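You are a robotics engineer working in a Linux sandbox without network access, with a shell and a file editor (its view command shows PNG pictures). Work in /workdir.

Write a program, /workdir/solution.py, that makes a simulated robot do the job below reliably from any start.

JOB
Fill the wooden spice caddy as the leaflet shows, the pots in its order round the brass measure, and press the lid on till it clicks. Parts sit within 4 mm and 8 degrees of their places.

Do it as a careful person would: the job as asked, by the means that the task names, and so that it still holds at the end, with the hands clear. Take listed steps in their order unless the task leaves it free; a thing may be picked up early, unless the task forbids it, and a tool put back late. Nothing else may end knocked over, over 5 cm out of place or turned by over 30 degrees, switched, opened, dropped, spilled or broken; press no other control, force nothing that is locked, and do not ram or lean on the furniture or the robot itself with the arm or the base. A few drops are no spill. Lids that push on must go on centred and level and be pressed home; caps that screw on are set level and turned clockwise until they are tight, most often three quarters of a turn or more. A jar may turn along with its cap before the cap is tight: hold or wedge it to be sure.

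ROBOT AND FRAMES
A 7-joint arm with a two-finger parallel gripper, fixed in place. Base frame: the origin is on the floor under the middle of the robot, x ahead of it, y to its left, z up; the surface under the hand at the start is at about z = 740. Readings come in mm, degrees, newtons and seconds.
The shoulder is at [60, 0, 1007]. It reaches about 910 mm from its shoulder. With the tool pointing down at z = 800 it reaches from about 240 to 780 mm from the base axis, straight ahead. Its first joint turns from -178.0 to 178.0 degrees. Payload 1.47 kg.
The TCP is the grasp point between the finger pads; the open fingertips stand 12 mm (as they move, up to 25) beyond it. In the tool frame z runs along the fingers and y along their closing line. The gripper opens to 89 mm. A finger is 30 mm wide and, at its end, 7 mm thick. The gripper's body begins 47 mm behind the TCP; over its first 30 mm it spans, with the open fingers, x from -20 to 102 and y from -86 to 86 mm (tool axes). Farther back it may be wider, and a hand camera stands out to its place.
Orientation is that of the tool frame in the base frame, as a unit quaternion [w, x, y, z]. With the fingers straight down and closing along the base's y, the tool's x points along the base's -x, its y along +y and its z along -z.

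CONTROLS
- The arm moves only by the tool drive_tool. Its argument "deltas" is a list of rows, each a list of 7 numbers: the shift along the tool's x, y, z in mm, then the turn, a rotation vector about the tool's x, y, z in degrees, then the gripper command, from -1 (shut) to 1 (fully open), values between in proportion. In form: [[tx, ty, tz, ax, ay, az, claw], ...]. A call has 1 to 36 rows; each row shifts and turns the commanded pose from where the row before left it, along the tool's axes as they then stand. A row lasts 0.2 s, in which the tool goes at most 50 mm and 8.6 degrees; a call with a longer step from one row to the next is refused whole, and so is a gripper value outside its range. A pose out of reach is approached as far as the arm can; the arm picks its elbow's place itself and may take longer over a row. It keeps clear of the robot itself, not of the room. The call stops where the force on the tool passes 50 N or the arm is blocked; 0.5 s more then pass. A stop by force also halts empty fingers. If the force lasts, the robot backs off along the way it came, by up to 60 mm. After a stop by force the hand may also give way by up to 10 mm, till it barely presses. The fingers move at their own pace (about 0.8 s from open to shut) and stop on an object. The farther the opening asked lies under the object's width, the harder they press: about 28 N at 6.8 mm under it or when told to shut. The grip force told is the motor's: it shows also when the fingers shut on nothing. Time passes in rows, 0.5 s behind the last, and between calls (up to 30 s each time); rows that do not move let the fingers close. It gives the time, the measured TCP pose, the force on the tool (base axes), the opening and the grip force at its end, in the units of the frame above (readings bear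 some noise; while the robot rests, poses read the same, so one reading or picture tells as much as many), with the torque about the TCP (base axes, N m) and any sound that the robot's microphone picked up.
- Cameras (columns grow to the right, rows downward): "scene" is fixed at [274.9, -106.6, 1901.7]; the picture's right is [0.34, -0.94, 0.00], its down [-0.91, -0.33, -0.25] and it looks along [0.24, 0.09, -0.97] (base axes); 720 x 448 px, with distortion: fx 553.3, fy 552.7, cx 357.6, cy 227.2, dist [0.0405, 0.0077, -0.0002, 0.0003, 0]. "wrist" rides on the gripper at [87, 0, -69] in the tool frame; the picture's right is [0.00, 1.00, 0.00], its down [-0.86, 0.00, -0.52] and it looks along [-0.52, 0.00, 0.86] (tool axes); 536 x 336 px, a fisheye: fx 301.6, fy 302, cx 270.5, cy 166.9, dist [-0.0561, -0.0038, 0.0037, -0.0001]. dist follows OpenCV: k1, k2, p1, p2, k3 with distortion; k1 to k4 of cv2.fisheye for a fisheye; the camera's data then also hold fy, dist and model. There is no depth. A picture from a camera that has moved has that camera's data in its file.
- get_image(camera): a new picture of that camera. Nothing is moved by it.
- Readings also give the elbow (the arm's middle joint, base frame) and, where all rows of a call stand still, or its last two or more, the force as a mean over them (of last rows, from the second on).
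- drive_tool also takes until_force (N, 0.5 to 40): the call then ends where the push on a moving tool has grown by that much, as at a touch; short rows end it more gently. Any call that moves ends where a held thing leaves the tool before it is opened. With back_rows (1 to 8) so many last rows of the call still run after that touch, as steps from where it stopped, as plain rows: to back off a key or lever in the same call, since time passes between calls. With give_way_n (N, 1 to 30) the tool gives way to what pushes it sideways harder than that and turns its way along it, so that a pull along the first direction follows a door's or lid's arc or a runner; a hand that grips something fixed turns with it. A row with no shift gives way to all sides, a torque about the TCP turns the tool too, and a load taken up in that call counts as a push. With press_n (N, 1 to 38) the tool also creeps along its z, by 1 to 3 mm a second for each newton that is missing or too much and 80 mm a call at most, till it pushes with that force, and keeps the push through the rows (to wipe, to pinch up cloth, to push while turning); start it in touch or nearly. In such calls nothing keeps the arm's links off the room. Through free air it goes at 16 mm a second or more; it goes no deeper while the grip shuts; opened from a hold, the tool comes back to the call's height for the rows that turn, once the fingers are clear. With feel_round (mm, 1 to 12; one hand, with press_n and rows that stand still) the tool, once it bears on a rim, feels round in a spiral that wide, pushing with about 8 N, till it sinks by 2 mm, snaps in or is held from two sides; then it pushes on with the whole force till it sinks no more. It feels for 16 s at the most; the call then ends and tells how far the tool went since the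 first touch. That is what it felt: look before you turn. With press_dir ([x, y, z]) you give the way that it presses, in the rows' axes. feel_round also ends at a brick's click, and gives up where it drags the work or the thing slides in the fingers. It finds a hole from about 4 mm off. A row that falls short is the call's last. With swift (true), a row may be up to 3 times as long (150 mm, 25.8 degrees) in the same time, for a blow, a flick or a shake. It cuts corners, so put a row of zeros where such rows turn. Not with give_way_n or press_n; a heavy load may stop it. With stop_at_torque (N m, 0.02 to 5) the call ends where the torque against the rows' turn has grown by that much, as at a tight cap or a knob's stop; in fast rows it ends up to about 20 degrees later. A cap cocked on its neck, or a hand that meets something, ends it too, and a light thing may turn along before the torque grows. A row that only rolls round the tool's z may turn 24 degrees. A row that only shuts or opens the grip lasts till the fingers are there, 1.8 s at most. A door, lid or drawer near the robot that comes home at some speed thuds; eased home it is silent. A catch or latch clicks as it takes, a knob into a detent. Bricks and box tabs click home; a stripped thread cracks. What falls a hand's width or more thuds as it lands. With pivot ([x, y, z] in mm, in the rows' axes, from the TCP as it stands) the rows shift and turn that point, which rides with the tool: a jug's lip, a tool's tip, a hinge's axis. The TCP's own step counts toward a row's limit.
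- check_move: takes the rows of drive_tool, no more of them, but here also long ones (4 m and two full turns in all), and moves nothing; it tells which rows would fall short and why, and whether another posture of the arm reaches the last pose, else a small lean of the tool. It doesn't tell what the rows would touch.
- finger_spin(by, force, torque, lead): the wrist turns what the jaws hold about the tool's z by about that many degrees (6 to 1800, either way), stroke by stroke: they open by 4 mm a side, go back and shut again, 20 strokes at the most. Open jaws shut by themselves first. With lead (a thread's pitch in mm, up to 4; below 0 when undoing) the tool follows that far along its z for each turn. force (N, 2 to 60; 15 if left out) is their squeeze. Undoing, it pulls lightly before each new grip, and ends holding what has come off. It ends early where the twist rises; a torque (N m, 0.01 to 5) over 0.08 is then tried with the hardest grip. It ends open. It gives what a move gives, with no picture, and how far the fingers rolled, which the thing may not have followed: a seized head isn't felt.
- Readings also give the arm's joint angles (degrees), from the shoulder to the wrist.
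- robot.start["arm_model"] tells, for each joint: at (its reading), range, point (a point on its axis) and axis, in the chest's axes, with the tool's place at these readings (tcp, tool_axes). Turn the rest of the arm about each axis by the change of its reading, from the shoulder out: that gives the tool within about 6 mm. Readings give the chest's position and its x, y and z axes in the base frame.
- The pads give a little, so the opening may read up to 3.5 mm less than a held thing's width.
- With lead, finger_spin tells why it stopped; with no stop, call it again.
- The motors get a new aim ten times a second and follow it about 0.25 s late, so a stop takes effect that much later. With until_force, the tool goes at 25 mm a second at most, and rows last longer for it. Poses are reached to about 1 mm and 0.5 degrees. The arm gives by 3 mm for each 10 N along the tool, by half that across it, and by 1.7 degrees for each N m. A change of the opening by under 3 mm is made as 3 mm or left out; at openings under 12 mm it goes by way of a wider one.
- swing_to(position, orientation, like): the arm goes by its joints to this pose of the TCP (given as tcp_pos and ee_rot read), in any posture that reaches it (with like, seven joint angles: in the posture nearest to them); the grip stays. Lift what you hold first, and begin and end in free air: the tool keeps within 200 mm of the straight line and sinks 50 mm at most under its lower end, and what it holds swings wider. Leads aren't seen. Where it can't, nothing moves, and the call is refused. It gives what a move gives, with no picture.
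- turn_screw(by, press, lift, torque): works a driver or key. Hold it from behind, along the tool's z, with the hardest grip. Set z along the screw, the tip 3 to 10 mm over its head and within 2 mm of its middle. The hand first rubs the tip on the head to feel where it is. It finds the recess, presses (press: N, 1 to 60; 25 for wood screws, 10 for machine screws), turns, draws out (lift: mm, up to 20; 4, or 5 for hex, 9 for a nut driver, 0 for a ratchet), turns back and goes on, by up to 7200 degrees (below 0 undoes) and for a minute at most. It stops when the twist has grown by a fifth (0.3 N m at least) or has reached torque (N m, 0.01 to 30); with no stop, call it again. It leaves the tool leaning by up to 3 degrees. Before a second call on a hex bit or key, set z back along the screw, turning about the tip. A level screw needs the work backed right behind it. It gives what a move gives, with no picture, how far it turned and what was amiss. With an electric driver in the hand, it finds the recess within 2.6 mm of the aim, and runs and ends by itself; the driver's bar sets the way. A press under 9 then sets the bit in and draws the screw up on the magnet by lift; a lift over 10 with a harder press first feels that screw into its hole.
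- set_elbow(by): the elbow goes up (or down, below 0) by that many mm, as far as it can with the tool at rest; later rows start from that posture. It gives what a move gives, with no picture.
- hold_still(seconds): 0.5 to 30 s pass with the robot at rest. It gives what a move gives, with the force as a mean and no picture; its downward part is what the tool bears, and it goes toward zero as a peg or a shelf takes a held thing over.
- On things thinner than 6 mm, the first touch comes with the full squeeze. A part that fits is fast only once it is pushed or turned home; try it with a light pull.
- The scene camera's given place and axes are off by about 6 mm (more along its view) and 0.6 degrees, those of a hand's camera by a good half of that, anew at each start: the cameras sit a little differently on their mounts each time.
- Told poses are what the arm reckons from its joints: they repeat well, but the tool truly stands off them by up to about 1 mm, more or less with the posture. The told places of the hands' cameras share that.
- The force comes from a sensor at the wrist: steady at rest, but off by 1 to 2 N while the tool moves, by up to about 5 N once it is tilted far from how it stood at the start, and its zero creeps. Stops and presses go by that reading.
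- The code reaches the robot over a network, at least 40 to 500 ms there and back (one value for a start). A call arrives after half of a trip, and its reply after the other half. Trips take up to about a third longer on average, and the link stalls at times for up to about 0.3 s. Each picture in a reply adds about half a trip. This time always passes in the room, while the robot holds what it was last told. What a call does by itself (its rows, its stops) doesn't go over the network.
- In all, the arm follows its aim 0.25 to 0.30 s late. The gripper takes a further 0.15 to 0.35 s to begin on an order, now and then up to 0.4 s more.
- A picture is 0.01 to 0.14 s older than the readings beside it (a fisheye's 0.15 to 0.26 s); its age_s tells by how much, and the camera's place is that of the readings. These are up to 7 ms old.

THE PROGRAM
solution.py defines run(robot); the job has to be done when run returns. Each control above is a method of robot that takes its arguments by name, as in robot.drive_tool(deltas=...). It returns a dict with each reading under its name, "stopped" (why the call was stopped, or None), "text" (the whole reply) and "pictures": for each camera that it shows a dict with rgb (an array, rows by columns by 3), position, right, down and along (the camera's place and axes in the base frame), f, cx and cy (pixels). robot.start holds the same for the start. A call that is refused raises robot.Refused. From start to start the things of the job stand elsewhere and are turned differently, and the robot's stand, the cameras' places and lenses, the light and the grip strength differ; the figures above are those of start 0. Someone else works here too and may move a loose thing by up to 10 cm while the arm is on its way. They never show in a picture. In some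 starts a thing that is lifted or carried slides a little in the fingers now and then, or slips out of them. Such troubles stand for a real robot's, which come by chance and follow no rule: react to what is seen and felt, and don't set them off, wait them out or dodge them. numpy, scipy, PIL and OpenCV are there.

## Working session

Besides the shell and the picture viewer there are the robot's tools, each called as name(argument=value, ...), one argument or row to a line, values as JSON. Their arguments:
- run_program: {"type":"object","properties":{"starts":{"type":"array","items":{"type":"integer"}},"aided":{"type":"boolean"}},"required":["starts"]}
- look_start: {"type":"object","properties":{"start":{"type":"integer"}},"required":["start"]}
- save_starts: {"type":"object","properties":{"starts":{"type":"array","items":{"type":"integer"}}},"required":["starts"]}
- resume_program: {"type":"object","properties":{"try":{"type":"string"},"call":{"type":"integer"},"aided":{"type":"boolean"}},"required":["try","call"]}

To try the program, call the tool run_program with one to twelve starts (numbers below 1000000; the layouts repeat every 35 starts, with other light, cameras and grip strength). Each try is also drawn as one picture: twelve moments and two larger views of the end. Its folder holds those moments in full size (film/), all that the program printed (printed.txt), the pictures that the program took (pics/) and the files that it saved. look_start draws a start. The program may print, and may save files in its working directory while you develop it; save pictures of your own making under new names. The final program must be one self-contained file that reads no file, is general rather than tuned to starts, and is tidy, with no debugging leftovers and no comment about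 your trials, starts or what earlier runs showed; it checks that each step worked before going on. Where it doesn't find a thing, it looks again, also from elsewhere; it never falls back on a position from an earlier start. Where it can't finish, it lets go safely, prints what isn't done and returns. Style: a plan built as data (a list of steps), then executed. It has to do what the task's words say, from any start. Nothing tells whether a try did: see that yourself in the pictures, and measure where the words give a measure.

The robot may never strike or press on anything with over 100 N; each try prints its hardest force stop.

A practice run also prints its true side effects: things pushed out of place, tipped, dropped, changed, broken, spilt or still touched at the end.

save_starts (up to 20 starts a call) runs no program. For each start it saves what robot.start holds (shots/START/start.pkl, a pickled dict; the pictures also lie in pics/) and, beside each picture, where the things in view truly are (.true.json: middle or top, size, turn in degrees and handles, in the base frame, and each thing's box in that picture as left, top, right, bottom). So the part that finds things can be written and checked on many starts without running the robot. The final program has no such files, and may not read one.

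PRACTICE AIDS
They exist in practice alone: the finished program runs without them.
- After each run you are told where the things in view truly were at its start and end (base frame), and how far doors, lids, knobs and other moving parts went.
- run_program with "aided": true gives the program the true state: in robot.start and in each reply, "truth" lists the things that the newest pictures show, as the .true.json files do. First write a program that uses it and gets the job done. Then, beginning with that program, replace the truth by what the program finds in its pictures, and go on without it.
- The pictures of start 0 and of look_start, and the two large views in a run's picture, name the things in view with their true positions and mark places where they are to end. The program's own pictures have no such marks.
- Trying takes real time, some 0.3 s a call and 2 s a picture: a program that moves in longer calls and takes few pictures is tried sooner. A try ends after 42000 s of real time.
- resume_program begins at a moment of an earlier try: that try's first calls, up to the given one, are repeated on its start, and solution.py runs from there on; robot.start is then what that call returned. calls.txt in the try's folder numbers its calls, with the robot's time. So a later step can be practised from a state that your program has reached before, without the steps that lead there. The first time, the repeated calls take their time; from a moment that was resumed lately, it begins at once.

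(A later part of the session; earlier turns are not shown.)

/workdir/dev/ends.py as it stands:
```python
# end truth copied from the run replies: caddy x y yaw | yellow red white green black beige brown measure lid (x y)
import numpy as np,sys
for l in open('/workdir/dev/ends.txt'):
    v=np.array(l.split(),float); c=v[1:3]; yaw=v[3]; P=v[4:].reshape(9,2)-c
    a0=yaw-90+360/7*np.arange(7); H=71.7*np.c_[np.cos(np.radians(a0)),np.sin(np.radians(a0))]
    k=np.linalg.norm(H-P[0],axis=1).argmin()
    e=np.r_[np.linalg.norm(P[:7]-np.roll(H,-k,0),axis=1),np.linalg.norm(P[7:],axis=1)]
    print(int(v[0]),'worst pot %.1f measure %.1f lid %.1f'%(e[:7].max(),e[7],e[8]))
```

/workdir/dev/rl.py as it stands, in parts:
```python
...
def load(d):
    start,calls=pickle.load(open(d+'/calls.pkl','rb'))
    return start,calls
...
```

run_program(
  starts=[5262,5263,5264,5265,5266,5267,5268,5269,5270,5271,5272,5273],
)

```text
start 5262: the program ran to its end; ended at 361 s after 188 calls; force stops 0; side effects: none; picture: runs/039_start5262/film.png
truly, at the start (base frame, mm): round wooden spice caddy middle [609.0, -13.0, 757.0], turned -89.0 degrees; yellow turmeric pot middle [642.0, 316.0, 761.0], turned 47.0 degrees; red chilli pot middle [528.0, 179.0, 761.0], turned 12.0 degrees; white salt pot middle [515.0, 309.0, 761.0], turned -93.0 degrees; green fennel pot middle [829.0, 281.0, 761.0], turned -163.0 degrees; black mustard pot middle [397.0, 87.0, 761.0], turned -136.0 degrees; beige coriander pot middle [599.0, 152.0, 761.0], turned 96.0 degrees; brown cumin pot middle [665.0, 233.0, 761.0], turned 152.0 degrees; brass measure middle [440.0, -150.0, 760.0], turned 50.0 degrees; wooden window lid middle [653.0, -315.0, 777.0], turned 85.0 degrees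; spice caddy leaflet middle [884.0, -50.0, 873.0], turned -90.0 degrees
truly, at the end (base frame, mm): round wooden spice caddy middle [609.0, -13.0, 757.0], turned -89.0 degrees; yellow turmeric pot middle [537.0, -16.0, 781.0], turned -57.0 degrees; red chilli pot middle [565.0, -71.0, 781.0], turned -17.0 degrees; white salt pot middle [626.0, -84.0, 781.0], turned -126.0 degrees; green fennel pot middle [674.0, -43.0, 781.0], turned 127.0 degrees; black mustard pot middle [672.0, 20.0, 781.0], turned -148.0 degrees; beige coriander pot middle [622.0, 56.0, 781.0], turned 86.0 degrees; brown cumin pot middle [562.0, 41.0, 781.0], turned 136.0 degrees; brass measure middle [609.0, -14.0, 780.0], turned 70.0 degrees; wooden window lid middle [609.0, -14.0, 804.0], turned 111.0 degrees; spice caddy leaflet middle [884.0, -50.0, 873.0], turned -90.0 degrees
The caddy is filled and its lid has clicked home.

start 5263: the program ran to its end; ended at 408 s after 227 calls; force stops 0; side effects: none; picture: runs/039_start5263/film.png
truly, at the start (base frame, mm): round wooden spice caddy middle [643.0, -15.0, 757.0], turned -87.0 degrees; yellow turmeric pot middle [549.0, 244.0, 761.0], turned 26.0 degrees; red chilli pot middle [443.0, 264.0, 761.0], turned 88.0 degrees; white salt pot middle [868.0, 309.0, 761.0], turned -54.0 degrees; green fennel pot middle [376.0, 340.0, 761.0], turned -78.0 degrees; black mustard pot middle [426.0, 102.0, 761.0], turned -60.0 degrees; beige coriander pot middle [639.0, 196.0, 761.0], turned 106.0 degrees; brown cumin pot middle [647.0, 326.0, 761.0], turned 42.0 degrees; brass measure middle [417.0, -40.0, 760.0], turned -6.0 degrees; wooden window lid middle [505.0, -332.0, 777.0], turned -46.0 degrees
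truly, at the end (base frame, mm): round wooden spice caddy middle [643.0, -15.0, 757.0], turned -87.0 degrees; yellow turmeric pot middle [570.0, -19.0, 781.0], turned -114.0 degrees; red chilli pot middle [600.0, -74.0, 781.0], turned 45.0 degrees; white salt pot middle [663.0, -85.0, 781.0], turned -72.0 degrees; green fennel pot middle [708.0, -42.0, 781.0], turned -173.0 degrees; black mustard pot middle [705.0, 19.0, 781.0], turned -78.0 degrees; beige coriander pot middle [655.0, 55.0, 781.0], turned 93.0 degrees; brown cumin pot middle [595.0, 39.0, 781.0], turned 18.0 degrees; brass measure middle [642.0, -16.0, 780.0], turned -1.0 degrees; wooden window lid middle [643.0, -15.0, 804.0], turned -11.0 degrees; spice caddy leaflet middle [877.0, -33.0, 873.0], turned -91.0 degrees
seat the black pot: a move was stopped in row 6: the held thing left the tool
seat the yellow pot: a move was stopped in row 9: the held thing left the tool
The caddy is filled and its lid has clicked home.

start 5264: the program ran to its end; ended at 333 s after 194 calls; force stops 0; side effects: none; picture: runs/039_start5264/film.png
truly, at the start (base frame, mm): round wooden spice caddy middle [625.0, -306.0, 757.0], turned 90.0 degrees; yellow turmeric pot middle [648.0, -116.0, 761.0], turned 49.0 degrees; red chilli pot middle [564.0, -95.0, 761.0], turned -111.0 degrees; white salt pot middle [456.0, 8.0, 761.0], turned -137.0 degrees; green fennel pot middle [754.0, 16.0, 761.0], turned -67.0 degrees; black mustard pot middle [455.0, -151.0, 761.0], turned -17.0 degrees; beige coriander pot middle [659.0, 15.0, 761.0], turned -141.0 degrees; brown cumin pot middle [427.0, -249.0, 761.0], turned 25.0 degrees; brass measure middle [368.0, -336.0, 760.0], turned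 85.0 degrees; wooden window lid middle [660.0, -584.0, 777.0], turned 89.0 degrees
truly, at the end (base frame, mm): round wooden spice caddy middle [625.0, -306.0, 757.0], turned 90.0 degrees; yellow turmeric pot middle [559.0, -274.0, 781.0], turned -44.0 degrees; red chilli pot middle [560.0, -337.0, 781.0], turned -134.0 degrees; white salt pot middle [608.0, -376.0, 781.0], turned -168.0 degrees; green fennel pot middle [669.0, -361.0, 781.0], turned -144.0 degrees; black mustard pot middle [696.0, -305.0, 781.0], turned -21.0 degrees; beige coriander pot middle [669.0, -249.0, 781.0], turned -165.0 degrees; brown cumin pot middle [608.0, -235.0, 781.0], turned 36.0 degrees; brass measure middle [624.0, -305.0, 780.0], turned 104.0 degrees; wooden window lid middle [625.0, -306.0, 804.0], turned 105.0 degrees; spice caddy leaflet middle [884.0, -300.0, 873.0], turned -90.0 degrees
The caddy is filled and its lid has clicked home.

start 5265: the program ran to its end; ended at 446 s after 243 calls; force stops 0; side effects: none; picture: runs/039_start5265/film.png
truly, at the start (base frame, mm): round wooden spice caddy middle [637.0, -376.0, 757.0], turned -8.0 degrees; yellow turmeric pot middle [433.0, -149.0, 761.0], turned 35.0 degrees; red chilli pot middle [589.0, -47.0, 761.0], turned -80.0 degrees; white salt pot middle [727.0, -148.0, 761.0], turned -81.0 degrees; green fennel pot middle [819.0, -118.0, 761.0], turned 98.0 degrees; black mustard pot middle [410.0, -365.0, 761.0], turned 179.0 degrees; beige coriander pot middle [713.0, -49.0, 761.0], turned 29.0 degrees; brown cumin pot middle [439.0, -260.0, 761.0], turned -113.0 degrees; brass measure middle [329.0, -461.0, 760.0], turned -151.0 degrees; wooden window lid middle [611.0,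 -689.0, 777.0], turned 14.0 degrees; docker axle middle [605.0, 280.0, 848.0], turned -90.0 degrees; white studded wheel middle [555.0, 170.0, 747.0], turned 107.0 degrees; blue guide ring middle [545.0, 80.0, 745.0], turned -134.0 degrees; black spacer middle [640.0, 170.0, 745.0], turned 158.0 degrees; white studded wheel middle [635.0, 80.0, 747.0], turned 141.0 degrees; beech handle middle [715.0, 165.0, 776.0], turned 90.0 degrees
truly, at the end (base frame, mm): round wooden spice caddy middle [637.0, -376.0, 757.0], turned -8.0 degrees; yellow turmeric pot middle [570.0, -351.0, 781.0], turned -37.0 degrees; red chilli pot middle [574.0, -413.0, 781.0], turned -66.0 degrees; white salt pot middle [627.0, -448.0, 781.0], turned -91.0 degrees; green fennel pot middle [687.0, -428.0, 781.0], turned 34.0 degrees; black mustard pot middle [708.0, -369.0, 781.0], turned -174.0 degrees; beige coriander pot middle [677.0, -316.0, 781.0], turned 2.0 degrees; brown cumin pot middle [615.0, -309.0, 781.0], turned -108.0 degrees; brass measure middle [636.0, -376.0, 780.0], turned -125.0 degrees; wooden window lid middle [637.0, -377.0, 804.0], turned 30.0 degrees; spice caddy leaflet middle [873.0, -415.0, 873.0], turned -90.0 degrees
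seat the black pot: the fingers missed the black pot
seat the black pot: the black pot stands differently than planned for
seat the red pot: a move was stopped in row 9: the held thing left the tool
The caddy is filled and its lid has clicked home.

start 5266: the program ran to its end; ended at 401 s after 190 calls; force stops 0; side effects: none; picture: runs/039_start5266/film.png
truly, at the start (base frame, mm): round wooden spice caddy middle [374.0, -2.0, 757.0], turned 93.0 degrees; yellow turmeric pot middle [866.0, 184.0, 761.0], turned 60.0 degrees; red chilli pot middle [704.0, 35.0, 761.0], turned -92.0 degrees; white salt pot middle [772.0, 225.0, 761.0], turned -91.0 degrees; green fennel pot middle [588.0, 233.0, 761.0], turned -170.0 degrees; black mustard pot middle [502.0, 183.0, 761.0], turned -108.0 degrees; beige coriander pot middle [630.0, 41.0, 761.0], turned 42.0 degrees; brown cumin pot middle [645.0, -77.0, 761.0], turned -62.0 degrees; brass measure middle [529.0, -51.0, 760.0], turned 177.0 degrees; wooden window lid middle [527.0, -311.0, 777.0], turned -54.0 degrees; blue guide ring middle [545.0, 430.0, 745.0], turned -134.0 degrees; white studded wheel middle [555.0, 520.0, 747.0], turned 107.0 degrees
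truly, at the end (base frame, mm): round wooden spice caddy middle [374.0, -2.0, 757.0], turned 93.0 degrees; yellow turmeric pot middle [307.0, 25.0, 781.0], turned 144.0 degrees; red chilli pot middle [310.0, -37.0, 781.0], turned -148.0 degrees; white salt pot middle [360.0, -73.0, 781.0], turned -127.0 degrees; green fennel pot middle [421.0, -57.0, 781.0], turned -167.0 degrees; black mustard pot middle [445.0, 2.0, 781.0], turned -151.0 degrees; beige coriander pot middle [416.0, 56.0, 781.0], turned 47.0 degrees; brown cumin pot middle [353.0, 67.0, 781.0], turned -41.0 degrees; brass measure middle [374.0, -2.0, 780.0], turned -179.0 degrees; wooden window lid middle [374.0, -2.0, 804.0], turned -21.0 degrees
The caddy is filled and its lid has clicked home.

start 5267: the program ran to its end; ended at 350 s after 190 calls; force stops 0; side effects: none; picture: runs/039_start5267/film.png
truly, at the start (base frame, mm): round wooden spice caddy middle [620.0, 58.0, 757.0], turned -89.0 degrees; yellow turmeric pot middle [386.0, 40.0, 761.0], turned 159.0 degrees; red chilli pot middle [479.0, 298.0, 761.0], turned 89.0 degrees; white salt pot middle [833.0, 316.0, 761.0], turned -50.0 degrees; green fennel pot middle [701.0, 245.0, 761.0], turned -60.0 degrees; black mustard pot middle [599.0, 232.0, 761.0], turned -100.0 degrees; beige coriander pot middle [398.0, 199.0, 761.0], turned -138.0 degrees; brown cumin pot middle [642.0, 318.0, 761.0], turned -94.0 degrees; brass measure middle [505.0, -124.0, 760.0], turned 108.0 degrees; wooden window lid middle [659.0, -230.0, 777.0], turned 91.0 degrees; blue guide ring middle [545.0, 480.0, 745.0], turned -134.0 degrees
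truly, at the end (base frame, mm): round wooden spice caddy middle [620.0, 58.0, 757.0], turned -89.0 degrees; yellow turmeric pot middle [546.0, 57.0, 781.0], turned -131.0 degrees; red chilli pot middle [574.0, 1.0, 781.0], turned 53.0 degrees; white salt pot middle [635.0, -12.0, 781.0], turned -73.0 degrees; green fennel pot middle [684.0, 28.0, 781.0], turned -128.0 degrees; black mustard pot middle [683.0, 90.0, 781.0], turned -120.0 degrees; beige coriander pot middle [634.0, 129.0, 781.0], turned -157.0 degrees; brown cumin pot middle [573.0, 114.0, 781.0], turned -110.0 degrees; brass measure middle [618.0, 58.0, 780.0], turned 129.0 degrees; wooden window lid middle [620.0, 58.0, 804.0], turned 118.0 degrees; spice caddy leaflet middle [884.0, 0.0, 873.0], turned -90.0 degrees
The caddy is filled and its lid has clicked home.

start 5268: the program ran to its end; ended at 415 s after 191 calls; force stops 0; side effects: none; picture: runs/039_start5268/film.png
truly, at the start (base frame, mm): round wooden spice caddy middle [625.0, 20.0, 757.0], turned -90.0 degrees; yellow turmeric pot middle [478.0, 354.0, 761.0], turned 87.0 degrees; red chilli pot middle [455.0, 101.0, 761.0], turned 86.0 degrees; white salt pot middle [636.0, 224.0, 761.0], turned 56.0 degrees; green fennel pot middle [741.0, 228.0, 761.0], turned -104.0 degrees; black mustard pot middle [436.0, 284.0, 761.0], turned -6.0 degrees; beige coriander pot middle [519.0, 252.0, 761.0], turned 40.0 degrees; brown cumin pot middle [848.0, 273.0, 761.0], turned 48.0 degrees; brass measure middle [438.0, -92.0, 760.0], turned 61.0 degrees; wooden window lid middle [659.0, -227.0, 777.0], turned 90.0 degrees
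truly, at the end (base frame, mm): round wooden spice caddy middle [625.0, 20.0, 757.0], turned -90.0 degrees; yellow turmeric pot middle [553.0, 19.0, 781.0], turned 124.0 degrees; red chilli pot middle [579.0, -37.0, 781.0], turned 68.0 degrees; white salt pot middle [640.0, -51.0, 781.0], turned 35.0 degrees; green fennel pot middle [690.0, -10.0, 781.0], turned -174.0 degrees; black mustard pot middle [689.0, 51.0, 781.0], turned -43.0 degrees; beige coriander pot middle [640.0, 90.0, 781.0], turned 19.0 degrees; brown cumin pot middle [579.0, 76.0, 781.0], turned 68.0 degrees; brass measure middle [624.0, 20.0, 780.0], turned 76.0 degrees; wooden window lid middle [625.0, 20.0, 804.0], turned 113.0 degrees; spice caddy leaflet middle [884.0, 0.0, 873.0], turned -90.0 degrees
The caddy is filled and its lid has clicked home.

start 5269: the program ran to its end; ended at 464 s after 247 calls; force stops 0; side effects: none; picture: runs/039_start5269/film.png
truly, at the start (base frame, mm): round wooden spice caddy middle [682.0, -222.0, 757.0], turned -175.0 degrees; yellow turmeric pot middle [430.0, 30.0, 761.0], turned 0.0 degrees; red chilli pot middle [506.0, -183.0, 761.0], turned -108.0 degrees; white salt pot middle [740.0, 143.0, 761.0], turned 52.0 degrees; green fennel pot middle [888.0, 52.0, 761.0], turned 53.0 degrees; black mustard pot middle [553.0, 1.0, 761.0], turned 95.0 degrees; beige coriander pot middle [675.0, -53.0, 761.0], turned -4.0 degrees; brown cumin pot middle [510.0, 78.0, 761.0], turned -63.0 degrees; brass measure middle [475.0, -439.0, 760.0], turned -132.0 degrees; wooden window lid middle [694.0, -562.0, 777.0], turned 8.0 degrees
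truly, at the end (base frame, mm): round wooden spice caddy middle [682.0, -222.0, 757.0], turned -175.0 degrees; yellow turmeric pot middle [613.0, -244.0, 781.0], turned -65.0 degrees; red chilli pot middle [656.0, -290.0, 781.0], turned -111.0 degrees; white salt pot middle [718.0, -284.0, 781.0], turned 58.0 degrees; green fennel pot middle [753.0, -231.0, 781.0], turned 15.0 degrees; black mustard pot middle [733.0, -172.0, 781.0], turned 81.0 degrees; beige coriander pot middle [674.0, -151.0, 781.0], turned -13.0 degrees; brown cumin pot middle [621.0, -182.0, 781.0], turned -81.0 degrees; brass measure middle [681.0, -222.0, 780.0], turned -105.0 degrees; wooden window lid middle [682.0, -222.0, 804.0], turned 26.0 degrees; spice caddy leaflet middle [934.0, -250.0, 873.0], turned -90.0 degrees
seat the yellow pot: a move was stopped in row 6: the held thing left the tool
check the filling and set the lid on: a move was stopped in row 6: the held thing left the tool
The caddy is filled and its lid has clicked home.

start 5270: the program ran to its end; ended at 384 s after 190 calls; force stops 0; side effects: none; picture: runs/039_start5270/film.png
truly, at the start (base frame, mm): round wooden spice caddy middle [687.0, -45.0, 757.0], turned -95.0 degrees; yellow turmeric pot middle [656.0, 148.0, 761.0], turned -69.0 degrees; red chilli pot middle [488.0, 53.0, 761.0], turned -144.0 degrees; white salt pot middle [713.0, 317.0, 761.0], turned -31.0 degrees; green fennel pot middle [743.0, 164.0, 761.0], turned -90.0 degrees; black mustard pot middle [470.0, 259.0, 761.0], turned 103.0 degrees; beige coriander pot middle [559.0, 207.0, 761.0], turned 109.0 degrees; brown cumin pot middle [900.0, 217.0, 761.0], turned 88.0 degrees; brass measure middle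 [480.0, -181.0, 760.0], turned 151.0 degrees; wooden window lid middle [667.0, -356.0, 777.0], turned -66.0 degrees
truly, at the end (base frame, mm): round wooden spice caddy middle [687.0, -45.0, 757.0], turned -96.0 degrees; yellow turmeric pot middle [614.0, -38.0, 781.0], turned -162.0 degrees; red chilli pot middle [635.0, -96.0, 781.0], turned -160.0 degrees; white salt pot middle [695.0, -116.0, 781.0], turned -64.0 degrees; green fennel pot middle [748.0, -82.0, 781.0], turned -161.0 degrees; black mustard pot middle [754.0, -20.0, 781.0], turned 64.0 degrees; beige coriander pot middle [708.0, 24.0, 781.0], turned 88.0 degrees; brown cumin pot middle [646.0, 16.0, 781.0], turned 99.0 degrees; brass measure middle [686.0, -44.0, 780.0], turned 176.0 degrees; wooden window lid middle [686.0, -45.0, 804.0], turned -39.0 degrees; spice caddy leaflet middle [934.0, -50.0, 873.0], turned -90.0 degrees
The caddy is filled and its lid has clicked home.

start 5271: the program ran to its end; ended at 373 s after 192 calls; force stops 0; side effects: none; picture: runs/039_start5271/film.png
truly, at the start (base frame, mm): round wooden spice caddy middle [611.0, -405.0, 757.0], turned -88.0 degrees; yellow turmeric pot middle [513.0, -174.0, 761.0], turned 5.0 degrees; red chilli pot middle [416.0, -225.0, 761.0], turned -132.0 degrees; white salt pot middle [674.0, -214.0, 761.0], turned 59.0 degrees; green fennel pot middle [692.0, -9.0, 761.0], turned -162.0 degrees; black mustard pot middle [568.0, -33.0, 761.0], turned 2.0 degrees; beige coriander pot middle [823.0, -49.0, 761.0], turned -58.0 degrees; brown cumin pot middle [656.0, -123.0, 761.0], turned -13.0 degrees; brass measure middle [364.0, -507.0, 760.0], turned -106.0 degrees; wooden window lid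 middle [654.0, -654.0, 777.0], turned 91.0 degrees; blue guide ring middle [545.0, 80.0, 745.0], turned -134.0 degrees; white studded wheel middle [555.0, 170.0, 747.0], turned 107.0 degrees; white studded wheel middle [635.0, 80.0, 747.0], turned 141.0 degrees; docker axle middle [605.0, 280.0, 848.0], turned -90.0 degrees; black spacer middle [640.0, 170.0, 745.0], turned 158.0 degrees; beech handle middle [715.0, 165.0, 776.0], turned 90.0 degrees
truly, at the end (base frame, mm): round wooden spice caddy middle [611.0, -405.0, 757.0], turned -88.0 degrees; yellow turmeric pot middle [540.0, -406.0, 781.0], turned -49.0 degrees; red chilli pot middle [568.0, -462.0, 781.0], turned -142.0 degrees; white salt pot middle [629.0, -474.0, 781.0], turned 79.0 degrees; green fennel pot middle [677.0, -433.0, 781.0], turned 154.0 degrees; black mustard pot middle [675.0, -371.0, 781.0], turned -25.0 degrees; beige coriander pot middle [626.0, -334.0, 781.0], turned -85.0 degrees; brown cumin pot middle [565.0, -349.0, 781.0], turned -26.0 degrees; brass measure middle [612.0, -405.0, 780.0], turned -83.0 degrees; wooden window lid middle [611.0, -405.0, 804.0], turned 102.0 degrees; spice caddy leaflet middle [884.0, -400.0, 873.0], turned -90.0 degrees
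The caddy is filled and its lid has clicked home.

start 5272: the program ran to its end; ended at 351 s after 190 calls; force stops 0; side effects: none; picture: runs/039_start5272/film.png
truly, at the start (base frame, mm): round wooden spice caddy middle [693.0, -97.0, 757.0], turned -90.0 degrees; yellow turmeric pot middle [780.0, 180.0, 761.0], turned 24.0 degrees; red chilli pot middle [544.0, 88.0, 761.0], turned 79.0 degrees; white salt pot middle [589.0, 194.0, 761.0], turned -75.0 degrees; green fennel pot middle [908.0, 132.0, 761.0], turned 180.0 degrees; black mustard pot middle [678.0, 111.0, 761.0], turned 36.0 degrees; beige coriander pot middle [394.0, -9.0, 761.0], turned -62.0 degrees; brown cumin pot middle [683.0, 259.0, 761.0], turned 150.0 degrees; brass measure middle [515.0, 10.0, 760.0], turned 3.0 degrees; wooden window lid middle [624.0, -422.0, 777.0], turned -147.0 degrees; blue guide ring middle [595.0, 380.0, 745.0], turned -134.0 degrees; white studded wheel middle [685.0, 380.0, 747.0], turned 141.0 degrees
truly, at the end (base frame, mm): round wooden spice caddy middle [693.0, -97.0, 757.0], turned -90.0 degrees; yellow turmeric pot middle [620.0, -97.0, 781.0], turned -70.0 degrees; red chilli pot middle [648.0, -153.0, 781.0], turned 54.0 degrees; white salt pot middle [708.0, -167.0, 781.0], turned -95.0 degrees; green fennel pot middle [757.0, -127.0, 781.0], turned 141.0 degrees; black mustard pot middle [757.0, -65.0, 781.0], turned 21.0 degrees; beige coriander pot middle [708.0, -27.0, 781.0], turned -63.0 degrees; brown cumin pot middle [647.0, -40.0, 781.0], turned 123.0 degrees; brass measure middle [693.0, -98.0, 780.0], turned -8.0 degrees; wooden window lid middle [693.0, -97.0, 803.0], turned -119.0 degrees; spice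 caddy leaflet middle [930.0, -146.0, 873.0], turned -90.0 degrees
The caddy is filled and its lid has clicked home.

start 5273: the program ran to its end; ended at 317 s after 184 calls; force stops 0; side effects: none; picture: runs/039_start5273/film.png
truly, at the start (base frame, mm): round wooden spice caddy middle [582.0, 9.0, 757.0], turned -88.0 degrees; yellow turmeric pot middle [649.0, 330.0, 761.0], turned -64.0 degrees; red chilli pot middle [415.0, 322.0, 761.0], turned 78.0 degrees; white salt pot middle [732.0, 376.0, 761.0], turned 45.0 degrees; green fennel pot middle [365.0, 96.0, 761.0], turned 95.0 degrees; black mustard pot middle [567.0, 387.0, 761.0], turned -131.0 degrees; beige coriander pot middle [655.0, 207.0, 761.0], turned -116.0 degrees; brown cumin pot middle [755.0, 294.0, 761.0], turned 11.0 degrees; brass measure middle [466.0, -169.0, 760.0], turned 142.0 degrees; wooden window lid middle [665.0, -245.0, 777.0], turned 90.0 degrees; blue guide ring middle [545.0, 480.0, 745.0], turned -134.0 degrees
truly, at the end (base frame, mm): round wooden spice caddy middle [582.0, 9.0, 757.0], turned -88.0 degrees; yellow turmeric pot middle [509.0, 7.0, 781.0], turned -167.0 degrees; red chilli pot middle [538.0, -49.0, 781.0], turned 30.0 degrees; white salt pot middle [600.0, -60.0, 781.0], turned 14.0 degrees; green fennel pot middle [647.0, -20.0, 781.0], turned 31.0 degrees; black mustard pot middle [645.0, 43.0, 781.0], turned -156.0 degrees; beige coriander pot middle [594.0, 80.0, 781.0], turned -126.0 degrees; brown cumin pot middle [534.0, 64.0, 781.0], turned -5.0 degrees; brass measure middle [581.0, 8.0, 780.0], turned 166.0 degrees; wooden window lid middle [582.0, 9.0, 804.0], turned 113.0 degrees; spice caddy leaflet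 middle [884.0, 0.0, 873.0], turned -90.0 degrees
seat the black pot: the fingers missed the black pot
seat the black pot: the black pot stands differently than planned for
The caddy is filled and its lid has clicked home.
```

```bash
cd /workdir && cat >> dev/ends.txt <<'EOF'
5262 609 -13 -89 537 -16 565 -71 626 -84 674 -43 672 20 622 56 562 41 609 -14 609 -14
5263 643 -15 -87 570 -19 600 -74 663 -85 708 -42 705 19 655 55 595 39 642 -16 643 -15
5264 625 -306 90 559 -274 560 -337 608 -376 669 -361 696 -305 669 -249 608 -235 624 -305 625 -306
5265 637 -376 -8 570 -351 574 -413 627 -448 687 -428 708 -369 677 -316 615 -309 636 -376 637 -377
5266 374 -2 93 307 25 310 -37 360 -73 421 -57 445 2 416 56 353 67 374 -2 374 -2
5267 620 58 -89 546 57 574 1 635 -12 684 28 683 90 634 129 573 114 618 58 620 58
5268 625 20 -90 553 19 579 -37 640 -51 690 -10 689 51 640 90 579 76 624 20 625 20
5269 682 -222 -175 613 -244 656 -290 718 -284 753 -231 733 -172 674 -151 621 -182 681 -222 682 -222
5270 687 -45 -96 614 -38 635 -96 695 -116 748 -82 754 -20 708 24 646 16 686 -44 686 -45
5271 611 -405 -88 540 -406 568 -462 629 -474 677 -433 675 -371 626 -334 565 -349 612 -405 611 -405
5272 693 -97 -90 620 -97 648 -153 708 -167 757 -127 757 -65 708 -27 647 -40 693 -98 693 -97
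5273 582 9 -88 509 7 538 -49 600 -60 647 -20 645 43 594 80 534 64 581 8 582 9
EOF
python3 dev/ends.py; md5sum solution.py
```

```text
5262 worst pot 2.1 measure 1.0 lid 1.0
5263 worst pot 1.5 measure 1.4 lid 0.0
5264 worst pot 1.7 measure 1.4 lid 0.0
5265 worst pot 1.4 measure 1.0 lid 1.0
5266 worst pot 1.8 measure 0.0 lid 0.0
5267 worst pot 2.3 measure 2.0 lid 0.0
5268 worst pot 1.6 measure 1.0 lid 0.0
5269 worst pot 1.8 measure 1.0 lid 0.0
5270 worst pot 2.5 measure 1.4 lid 1.0
5271 worst pot 1.7 measure 1.0 lid 0.0
5272 worst pot 1.6 measure 1.0 lid 0.0
5273 worst pot 1.6 measure 1.4 lid 0.0
4b148124fe65668b9f71ad5429d12e2d  solution.py
```

run_program(
  starts=[5274,5275,5276,5277,5278,5279,5280,5281,5282,5283,5284],
)

```text
start 5274: the program ran to its end; ended at 341 s after 192 calls; force stops 0; side effects: none; picture: runs/040_start5274/film.png
truly, at the start (base frame, mm): round wooden spice caddy middle [650.0, -298.0, 757.0], turned -87.0 degrees; yellow turmeric pot middle [616.0, -121.0, 761.0], turned 111.0 degrees; red chilli pot middle [698.0, -56.0, 761.0], turned 173.0 degrees; white salt pot middle [669.0, 69.0, 761.0], turned -63.0 degrees; green fennel pot middle [859.0, 43.0, 761.0], turned -37.0 degrees; black mustard pot middle [475.0, -211.0, 761.0], turned 33.0 degrees; beige coriander pot middle [475.0, -327.0, 761.0], turned -145.0 degrees; brown cumin pot middle [546.0, 29.0, 761.0], turned 33.0 degrees; brass measure middle [418.0, -445.0, 760.0], turned -50.0 degrees; wooden window lid middle [628.0, -577.0, 777.0], turned 79.0 degrees
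truly, at the end (base frame, mm): round wooden spice caddy middle [650.0, -298.0, 757.0], turned -88.0 degrees; yellow turmeric pot middle [576.0, -301.0, 781.0], turned 48.0 degrees; red chilli pot middle [606.0, -356.0, 781.0], turned 145.0 degrees; white salt pot middle [668.0, -368.0, 781.0], turned -71.0 degrees; green fennel pot middle [715.0, -327.0, 781.0], turned -91.0 degrees; black mustard pot middle [712.0, -265.0, 781.0], turned 38.0 degrees; beige coriander pot middle [662.0, -228.0, 781.0], turned -127.0 degrees; brown cumin pot middle [601.0, -244.0, 781.0], turned 4.0 degrees; brass measure middle [648.0, -299.0, 780.0], turned -27.0 degrees; wooden window lid middle [650.0, -298.0, 803.0], turned 98.0 degrees; spice caddy leaflet middle [884.0, -300.0, 873.0], turned -90.0 degrees
The caddy is filled and its lid has clicked home.

start 5275: the program ran to its end; ended at 322 s after 173 calls; force stops 0; side effects: none; picture: runs/040_start5275/film.png
truly, at the start (base frame, mm): round wooden spice caddy middle [402.0, 21.0, 757.0], turned 174.0 degrees; yellow turmeric pot middle [635.0, 93.0, 761.0], turned 163.0 degrees; red chilli pot middle [560.0, 273.0, 761.0], turned 10.0 degrees; white salt pot middle [789.0, 316.0, 761.0], turned 71.0 degrees; green fennel pot middle [668.0, 427.0, 761.0], turned 11.0 degrees; black mustard pot middle [367.0, 203.0, 761.0], turned -39.0 degrees; beige coriander pot middle [640.0, 173.0, 761.0], turned -5.0 degrees; brown cumin pot middle [721.0, 32.0, 761.0], turned 28.0 degrees; brass measure middle [678.0, -81.0, 760.0], turned 17.0 degrees; wooden window lid middle [589.0, -289.0, 777.0], turned -99.0 degrees; blue guide ring middle [545.0, 530.0, 745.0], turned -134.0 degrees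; white studded wheel middle [635.0, 530.0, 747.0], turned 141.0 degrees
truly, at the end (base frame, mm): round wooden spice caddy middle [402.0, 21.0, 757.0], turned 174.0 degrees; yellow turmeric pot middle [330.0, 12.0, 781.0], turned 87.0 degrees; red chilli pot middle [364.0, -40.0, 781.0], turned -27.0 degrees; white salt pot middle [425.0, -46.0, 781.0], turned 49.0 degrees; green fennel pot middle [470.0, -1.0, 781.0], turned -70.0 degrees; black mustard pot middle [463.0, 60.0, 781.0], turned -64.0 degrees; beige coriander pot middle [409.0, 93.0, 781.0], turned -17.0 degrees; brown cumin pot middle [349.0, 71.0, 781.0], turned 5.0 degrees; brass measure middle [402.0, 21.0, 780.0], turned 28.0 degrees; wooden window lid middle [402.0, 21.0, 804.0], turned -67.0 degrees
The caddy is filled and its lid has clicked home.

start 5276: the program ran to its end; ended at 313 s after 173 calls; force stops 0; side effects: none; picture: runs/040_start5276/film.png
truly, at the start (base frame, mm): round wooden spice caddy middle [669.0, 15.0, 757.0], turned 83.0 degrees; yellow turmeric pot middle [464.0, 244.0, 761.0], turned -53.0 degrees; red chilli pot middle [467.0, -33.0, 761.0], turned 163.0 degrees; white salt pot middle [642.0, 375.0, 761.0], turned 50.0 degrees; green fennel pot middle [499.0, 44.0, 761.0], turned 71.0 degrees; black mustard pot middle [586.0, 202.0, 761.0], turned -34.0 degrees; beige coriander pot middle [746.0, 227.0, 761.0], turned -15.0 degrees; brown cumin pot middle [756.0, 376.0, 761.0], turned -25.0 degrees; brass measure middle [398.0, 121.0, 760.0], turned -178.0 degrees; wooden window lid middle [672.0, -248.0, 777.0], turned 82.0 degrees
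truly, at the end (base frame, mm): round wooden spice caddy middle [668.0, 15.0, 757.0], turned 83.0 degrees; yellow turmeric pot middle [600.0, -7.0, 781.0], turned -140.0 degrees; red chilli pot middle [643.0, -53.0, 781.0], turned 162.0 degrees; white salt pot middle [705.0, -46.0, 781.0], turned 33.0 degrees; green fennel pot middle [740.0, 7.0, 781.0], turned 35.0 degrees; black mustard pot middle [718.0, 66.0, 781.0], turned -49.0 degrees; beige coriander pot middle [660.0, 87.0, 781.0], turned -25.0 degrees; brown cumin pot middle [606.0, 54.0, 781.0], turned -47.0 degrees; brass measure middle [669.0, 15.0, 780.0], turned 164.0 degrees; wooden window lid middle [668.0, 15.0, 804.0], turned 105.0 degrees; spice caddy leaflet middle [934.0, 0.0, 873.0], turned -90.0 degrees
The caddy is filled and its lid has clicked home.

start 5277: the program ran to its end; ended at 343 s after 188 calls; force stops 0; side effects: none; picture: runs/040_start5277/film.png
truly, at the start (base frame, mm): round wooden spice caddy middle [620.0, 112.0, 757.0], turned -90.0 degrees; yellow turmeric pot middle [762.0, 455.0, 761.0], turned -124.0 degrees; red chilli pot middle [429.0, 270.0, 761.0], turned -53.0 degrees; white salt pot middle [612.0, 302.0, 761.0], turned 42.0 degrees; green fennel pot middle [745.0, 317.0, 761.0], turned 7.0 degrees; black mustard pot middle [536.0, 388.0, 761.0], turned 88.0 degrees; beige coriander pot middle [505.0, 483.0, 761.0], turned -141.0 degrees; brown cumin pot middle [610.0, 441.0, 761.0], turned 80.0 degrees; brass measure middle [436.0, 138.0, 760.0], turned -161.0 degrees; wooden window lid middle [609.0, -195.0, 777.0], turned 49.0 degrees
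truly, at the end (base frame, mm): round wooden spice caddy middle [620.0, 112.0, 757.0], turned -90.0 degrees; yellow turmeric pot middle [547.0, 113.0, 781.0], turned -78.0 degrees; red chilli pot middle [574.0, 57.0, 781.0], turned -83.0 degrees; white salt pot middle [635.0, 43.0, 781.0], turned 17.0 degrees; green fennel pot middle [684.0, 81.0, 781.0], turned 28.0 degrees; black mustard pot middle [683.0, 143.0, 781.0], turned 51.0 degrees; beige coriander pot middle [635.0, 182.0, 781.0], turned -171.0 degrees; brown cumin pot middle [574.0, 169.0, 781.0], turned 60.0 degrees; brass measure middle [619.0, 113.0, 780.0], turned -169.0 degrees; wooden window lid middle [620.0, 112.0, 803.0], turned 80.0 degrees; spice caddy leaflet middle [884.0, 100.0, 873.0], turned -90.0 degrees
The caddy is filled and its lid has clicked home.

start 5278: the program ran to its end; ended at 325 s after 192 calls; force stops 0; side effects: none; picture: runs/040_start5278/film.png
truly, at the start (base frame, mm): round wooden spice caddy middle [636.0, 8.0, 757.0], turned -105.0 degrees; yellow turmeric pot middle [674.0, 358.0, 761.0], turned -140.0 degrees; red chilli pot middle [449.0, 183.0, 761.0], turned 100.0 degrees; white salt pot middle [575.0, 327.0, 761.0], turned -36.0 degrees; green fennel pot middle [677.0, 241.0, 761.0], turned -1.0 degrees; black mustard pot middle [488.0, 264.0, 761.0], turned 165.0 degrees; beige coriander pot middle [818.0, 285.0, 761.0], turned 54.0 degrees; brown cumin pot middle [567.0, 204.0, 761.0], turned 70.0 degrees; brass measure middle [365.0, -56.0, 760.0], turned 79.0 degrees; wooden window lid middle [605.0, -269.0, 777.0], turned 2.0 degrees; blue guide ring middle [545.0, 480.0, 745.0], turned -134.0 degrees
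truly, at the end (base frame, mm): round wooden spice caddy middle [636.0, 8.0, 757.0], turned -105.0 degrees; yellow turmeric pot middle [568.0, 26.0, 781.0], turned -108.0 degrees; red chilli pot middle [579.0, -35.0, 781.0], turned 71.0 degrees; white salt pot middle [635.0, -65.0, 781.0], turned -75.0 degrees; green fennel pot middle [691.0, -40.0, 781.0], turned 14.0 degrees; black mustard pot middle [708.0, 22.0, 781.0], turned 120.0 degrees; beige coriander pot middle [670.0, 71.0, 781.0], turned 51.0 degrees; brown cumin pot middle [609.0, 74.0, 781.0], turned 56.0 degrees; brass measure middle [637.0, 7.0, 780.0], turned 90.0 degrees; wooden window lid middle [637.0, 8.0, 804.0], turned 29.0 degrees; spice caddy leaflet middle [884.0, 0.0, 873.0], turned -90.0 degrees
The caddy is filled and its lid has clicked home.

start 5279: the program ran to its end; ended at 333 s after 191 calls; force stops 0; side effects: none; picture: runs/040_start5279/film.png
truly, at the start (base frame, mm): round wooden spice caddy middle [688.0, -79.0, 757.0], turned -89.0 degrees; yellow turmeric pot middle [642.0, 83.0, 761.0], turned -42.0 degrees; red chilli pot middle [528.0, -36.0, 761.0], turned 46.0 degrees; white salt pot middle [757.0, 109.0, 761.0], turned 26.0 degrees; green fennel pot middle [648.0, 168.0, 761.0], turned -125.0 degrees; black mustard pot middle [506.0, 284.0, 761.0], turned 143.0 degrees; beige coriander pot middle [747.0, 225.0, 761.0], turned -69.0 degrees; brown cumin pot middle [911.0, 190.0, 761.0], turned 24.0 degrees; brass measure middle [510.0, 63.0, 760.0], turned 176.0 degrees; wooden window lid middle [595.0, -346.0, 777.0], turned 12.0 degrees
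truly, at the end (base frame, mm): round wooden spice caddy middle [688.0, -79.0, 757.0], turned -89.0 degrees; yellow turmeric pot middle [617.0, -80.0, 781.0], turned -123.0 degrees; red chilli pot middle [644.0, -135.0, 781.0], turned 36.0 degrees; white salt pot middle [706.0, -149.0, 781.0], turned 14.0 degrees; green fennel pot middle [754.0, -109.0, 781.0], turned 170.0 degrees; black mustard pot middle [753.0, -46.0, 781.0], turned 107.0 degrees; beige coriander pot middle [703.0, -9.0, 781.0], turned -87.0 degrees; brown cumin pot middle [643.0, -23.0, 781.0], turned 24.0 degrees; brass measure middle [688.0, -79.0, 780.0], turned 161.0 degrees; wooden window lid middle [688.0, -79.0, 803.0], turned 37.0 degrees; spice caddy leaflet middle [934.0, -100.0, 873.0], turned -90.0 degrees
The caddy is filled and its lid has clicked home.

start 5280: the program ran to its end; ended at 344 s after 192 calls; force stops 0; side effects: none; picture: runs/040_start5280/film.png
truly, at the start (base frame, mm): round wooden spice caddy middle [624.0, -69.0, 757.0], turned -167.0 degrees; yellow turmeric pot middle [751.0, 334.0, 761.0], turned -46.0 degrees; red chilli pot middle [707.0, 169.0, 761.0], turned -4.0 degrees; white salt pot middle [467.0, 183.0, 761.0], turned -92.0 degrees; green fennel pot middle [635.0, 288.0, 761.0], turned 82.0 degrees; black mustard pot middle [852.0, 244.0, 761.0], turned -46.0 degrees; beige coriander pot middle [622.0, 126.0, 761.0], turned -88.0 degrees; brown cumin pot middle [367.0, 67.0, 761.0], turned -110.0 degrees; brass measure middle [534.0, 126.0, 760.0], turned -157.0 degrees; wooden window lid middle [594.0, -380.0, 777.0], turned 159.0 degrees
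truly, at the end (base frame, mm): round wooden spice caddy middle [624.0, -69.0, 757.0], turned -167.0 degrees; yellow turmeric pot middle [559.0, -37.0, 781.0], turned -17.0 degrees; red chilli pot middle [559.0, -99.0, 781.0], turned -30.0 degrees; white salt pot middle [608.0, -138.0, 781.0], turned -130.0 degrees; green fennel pot middle [669.0, -123.0, 781.0], turned 79.0 degrees; black mustard pot middle [695.0, -67.0, 781.0], turned -65.0 degrees; beige coriander pot middle [668.0, -11.0, 781.0], turned -102.0 degrees; brown cumin pot middle [606.0, 2.0, 781.0], turned -123.0 degrees; brass measure middle [624.0, -67.0, 780.0], turned -180.0 degrees; wooden window lid middle [624.0, -68.0, 804.0], turned -173.0 degrees; spice caddy leaflet middle [884.0, -50.0, 873.0], turned -90.0 degrees
The caddy is filled and its lid has clicked home.

start 5281: the program ran to its end; ended at 382 s after 188 calls; force stops 0; side effects: none; picture: runs/040_start5281/film.png
truly, at the start (base frame, mm): round wooden spice caddy middle [529.0, -48.0, 757.0], turned 3.0 degrees; yellow turmeric pot middle [639.0, 187.0, 761.0], turned -11.0 degrees; red chilli pot middle [316.0, 201.0, 761.0], turned -52.0 degrees; white salt pot middle [816.0, 312.0, 761.0], turned 117.0 degrees; green fennel pot middle [689.0, 70.0, 761.0], turned -8.0 degrees; black mustard pot middle [539.0, 312.0, 761.0], turned 45.0 degrees; beige coriander pot middle [478.0, 119.0, 761.0], turned 0.0 degrees; brown cumin pot middle [693.0, 339.0, 761.0], turned 84.0 degrees; brass measure middle [457.0, -250.0, 760.0], turned -14.0 degrees; wooden window lid middle [626.0, -373.0, 777.0], turned 168.0 degrees
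truly, at the end (base frame, mm): round wooden spice caddy middle [529.0, -48.0, 757.0], turned 3.0 degrees; yellow turmeric pot middle [458.0, -35.0, 781.0], turned 36.0 degrees; red chilli pot middle [475.0, -94.0, 781.0], turned -103.0 degrees; white salt pot middle [532.0, -119.0, 781.0], turned 81.0 degrees; green fennel pot middle [588.0, -89.0, 781.0], turned -74.0 degrees; black mustard pot middle [598.0, -28.0, 781.0], turned 4.0 degrees; beige coriander pot middle [557.0, 19.0, 781.0], turned -14.0 degrees; brown cumin pot middle [494.0, 16.0, 781.0], turned 59.0 degrees; wooden window lid middle [530.0, -48.0, 804.0], turned -164.0 degrees
The caddy is filled and its lid has clicked home.

start 5282: the program ran to its end; ended at 428 s after 226 calls; force stops 0; side effects: none; picture: runs/040_start5282/film.png
truly, at the start (base frame, mm): round wooden spice caddy middle [517.0, 24.0, 757.0], turned 85.0 degrees; yellow turmeric pot middle [554.0, 355.0, 761.0], turned -120.0 degrees; red chilli pot middle [707.0, 75.0, 761.0], turned -32.0 degrees; white salt pot middle [644.0, 194.0, 761.0], turned 48.0 degrees; green fennel pot middle [824.0, 332.0, 761.0], turned -75.0 degrees; black mustard pot middle [538.0, 219.0, 761.0], turned 35.0 degrees; beige coriander pot middle [657.0, 313.0, 761.0], turned 60.0 degrees; brown cumin pot middle [405.0, 217.0, 761.0], turned 159.0 degrees; brass measure middle [547.0, -160.0, 760.0], turned 0.0 degrees; wooden window lid middle [658.0, -341.0, 777.0], turned 95.0 degrees; blue guide ring middle [545.0, 480.0, 745.0], turned -134.0 degrees; white studded wheel middle [555.0, 570.0, 747.0], turned 107.0 degrees; white studded wheel middle [635.0, 480.0, 747.0], turned 141.0 degrees
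truly, at the end (base frame, mm): round wooden spice caddy middle [517.0, 24.0, 757.0], turned 85.0 degrees; yellow turmeric pot middle [450.0, 0.0, 781.0], turned 134.0 degrees; red chilli pot middle [496.0, -43.0, 781.0], turned -59.0 degrees; white salt pot middle [556.0, -34.0, 781.0], turned 50.0 degrees; green fennel pot middle [588.0, 19.0, 781.0], turned -107.0 degrees; black mustard pot middle [566.0, 78.0, 781.0], turned 19.0 degrees; beige coriander pot middle [506.0, 97.0, 781.0], turned 40.0 degrees; brown cumin pot middle [455.0, 62.0, 781.0], turned 136.0 degrees; wooden window lid middle [517.0, 24.0, 804.0], turned 124.0 degrees; spice caddy leaflet middle [871.0, 50.0, 873.0], turned -90.0 degrees
seat the yellow pot: a move was stopped in row 6: the held thing left the tool
seat the yellow pot: a move was stopped in row 7: the held thing left the tool
The caddy is filled and its lid has clicked home.

start 5283: the program ran to its end; ended at 645 s after 342 calls; force stops 0; side effects: none; picture: runs/040_start5283/film.png
truly, at the start (base frame, mm): round wooden spice caddy middle [652.0, 46.0, 757.0], turned -94.0 degrees; yellow turmeric pot middle [465.0, 381.0, 761.0], turned -113.0 degrees; red chilli pot middle [394.0, 72.0, 761.0], turned -11.0 degrees; white salt pot middle [763.0, 276.0, 761.0], turned 49.0 degrees; green fennel pot middle [656.0, 367.0, 761.0], turned -106.0 degrees; black mustard pot middle [574.0, 303.0, 761.0], turned 101.0 degrees; beige coriander pot middle [460.0, 210.0, 761.0], turned 4.0 degrees; brown cumin pot middle [673.0, 243.0, 761.0], turned -164.0 degrees; brass measure middle [436.0, 0.0, 760.0], turned 139.0 degrees; wooden window lid middle [580.0, -244.0, 777.0], turned 99.0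 degrees
truly, at the end (base frame, mm): round wooden spice caddy middle [651.0, 46.0, 757.0], turned -95.0 degrees; yellow turmeric pot middle [579.0, 52.0, 781.0], turned -85.0 degrees; red chilli pot middle [600.0, -6.0, 781.0], turned 134.0 degrees; white salt pot middle [660.0, -24.0, 781.0], turned 24.0 degrees; green fennel pot middle [712.0, 10.0, 781.0], turned -93.0 degrees; black mustard pot middle [717.0, 72.0, 781.0], turned 66.0 degrees; beige coriander pot middle [672.0, 115.0, 781.0], turned -13.0 degrees; brown cumin pot middle [610.0, 107.0, 781.0], turned -176.0 degrees; brass measure middle [650.0, 47.0, 780.0], turned 147.0 degrees; wooden window lid middle [651.0, 46.0, 804.0], turned 129.0 degrees; spice caddy leaflet middle [884.0, 0.0, 873.0], turned -90.0 degrees
seat the white pot: the white pot does not go home
seat the red pot: the fingers missed the red pot
seat the red pot: the red pot is not where it was seen
seat the red pot: a move was stopped in row 7: the held thing left the tool
seat the red pot: a move was stopped in row 6: the held thing left the tool
seat the red pot: a move was stopped in row 6: the held thing left the tool
The caddy is filled and its lid has clicked home.

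start 5284: the program ran to its end; ended at 390 s after 199 calls; force stops 0; side effects: none; picture: runs/040_start5284/film.png
truly, at the start (base frame, mm): round wooden spice caddy middle [642.0, -44.0, 757.0], turned -85.0 degrees; yellow turmeric pot middle [560.0, 330.0, 761.0], turned -127.0 degrees; red chilli pot middle [703.0, 331.0, 761.0], turned 50.0 degrees; white salt pot middle [868.0, 274.0, 761.0], turned 169.0 degrees; green fennel pot middle [541.0, 154.0, 761.0], turned -77.0 degrees; black mustard pot middle [651.0, 167.0, 761.0], turned 43.0 degrees; beige coriander pot middle [404.0, 153.0, 761.0], turned -135.0 degrees; brown cumin pot middle [452.0, 1.0, 761.0], turned 93.0 degrees; brass measure middle [401.0, -85.0, 760.0], turned 175.0 degrees; wooden window lid middle [519.0, -359.0, 777.0], turned 74.0 degrees
truly, at the end (base frame, mm): round wooden spice caddy middle [642.0, -43.0, 757.0], turned -85.0 degrees; yellow turmeric pot middle [571.0, -49.0, 781.0], turned 129.0 degrees; red chilli pot middle [604.0, -103.0, 781.0], turned 9.0 degrees; white salt pot middle [666.0, -111.0, 781.0], turned 155.0 degrees; green fennel pot middle [710.0, -68.0, 781.0], turned -141.0 degrees; black mustard pot middle [704.0, -5.0, 781.0], turned 26.0 degrees; beige coriander pot middle [652.0, 29.0, 781.0], turned -156.0 degrees; brown cumin pot middle [592.0, 10.0, 781.0], turned 94.0 degrees; brass measure middle [642.0, -43.0, 780.0], turned -177.0 degrees; wooden window lid middle [643.0, -43.0, 804.0], turned 109.0 degrees; spice caddy leaflet middle [881.0, -62.0, 873.0], turned -90.0 degrees
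seat the red pot: the fingers missed the red pot
seat the red pot: the red pot stands differently than planned for
The caddy is filled and its lid has clicked home.
```

```bash
cd /workdir && cat >> dev/ends.txt <<'EOF'
5274 650 -298 -88 576 -301 606 -356 668 -368 715 -327 712 -265 662 -228 601 -244 648 -299 650 -298
5275 402 21 174 330 12 364 -40 425 -46 470 -1 463 60 409 93 349 71 402 21 402 21
5276 668 15 83 600 -7 643 -53 705 -46 740 7 718 66 660 87 606 54 669 15 668 15
5277 620 112 -90 547 113 574 57 635 43 684 81 683 143 635 182 574 169 619 113 620 112
5278 636 8 -105 568 26 579 -35 635 -65 691 -40 708 22 670 71 609 74 637 7 637 8
5279 688 -79 -89 617 -80 644 -135 706 -149 754 -109 753 -46 703 -9 643 -23 688 -79 688 -79
5280 624 -69 -167 559 -37 559 -99 608 -138 669 -123 695 -67 668 -11 606 2 624 -67 624 -68
5281 529 -48 3 458 -35 475 -94 532 -119 588 -89 598 -28 557 19 494 16 nan nan 530 -48
5282 517 24 85 450 0 496 -43 556 -34 588 19 566 78 506 97 455 62 nan nan 517 24
5283 651 46 -95 579 52 600 -6 660 -24 712 10 717 72 672 115 610 107 650 47 651 46
5284 642 -43 -85 571 -49 604 -103 666 -111 710 -68 704 -5 652 29 592 10 642 -43 643 -43
EOF
python3 dev/ends.py | tail -11
python3 - <<'EOF'
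import glob,cv2,json,numpy as np
out=[]
for s in (5281,5282):
    fs=sorted(glob.glob(f'runs/040_start{s}/pics/*_wrist.png'))
    out.append(np.hstack([cv2.imread(fs[-3]),cv2.imread(fs[-1])]))
cv2.imwrite('viz/a.png',np.vstack(out))
for f in sorted(glob.glob('runs/040_start5283/pics/*_wrist.json'))[25:44]:
    j=json.load(open(f)); print(f[-14:-11],[round(x) for x in j['position']],[round(x,2) for x in j['along']],end=' | ')
EOF
```

```text
5274 worst pot 2.4 measure 2.2 lid 0.0
5275 worst pot 1.9 measure 0.0 lid 0.0
5276 worst pot 1.7 measure 1.0 lid 0.0
5277 worst pot 1.7 measure 1.4 lid 0.0
5278 worst pot 2.2 measure 1.4 lid 1.0
5279 worst pot 1.2 measure 0.0 lid 0.0
5280 worst pot 2.2 measure 2.0 lid 1.0
5281 worst pot 1.6 measure nan lid 1.0
5282 worst pot 2.3 measure nan lid 0.0
5283 worst pot 1.8 measure 1.4 lid 0.0
5284 worst pot 2.0 measure 0.0 lid 1.0
098 [774, 74, 935] [-0.36, -0.37, -0.86] | 105 [774, 73, 946] [-0.36, -0.37, -0.86] | 108 [819, 298, 946] [-0.25, -0.1, -0.96] | 114 [820, 299, 877] [-0.25, -0.1, -0.96] | 117 [723, -26, 956] [-0.28, 0.01, -0.96] | 126 [723, -27, 956] [-0.28, 0.01, -0.96] | 136 [722, -26, 955] [-0.28, 0.01, -0.96] | 151 [512, -8, 1061] [-0.24, -0.0, -0.97] | 153 [502, -140, 1062] [-0.2, 0.04, -0.98] | 156 [582, -190, 948] [-0.37, 0.51, -0.78] | 158 [615, 21, 948] [-0.51, -0.37, -0.78] | 160 [579, -81, 926] [-0.51, 0.08, -0.86] | 166 [579, -80, 856] [-0.51, 0.08, -0.85] | 169 [746, -29, 936] [-0.51, 0.02, -0.86] | 176 [745, -29, 946] [-0.51, 0.03, -0.86] | 178 [753, 276, 926] [-0.48, -0.19, -0.86] | 184 [753, 275, 857] [-0.48, -0.2, -0.85] | 187 [694, 123, 935] [-0.51, -0.1, -0.86] | 194 [694, 122, 947] [-0.51, -0.1, -0.86] | 
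```

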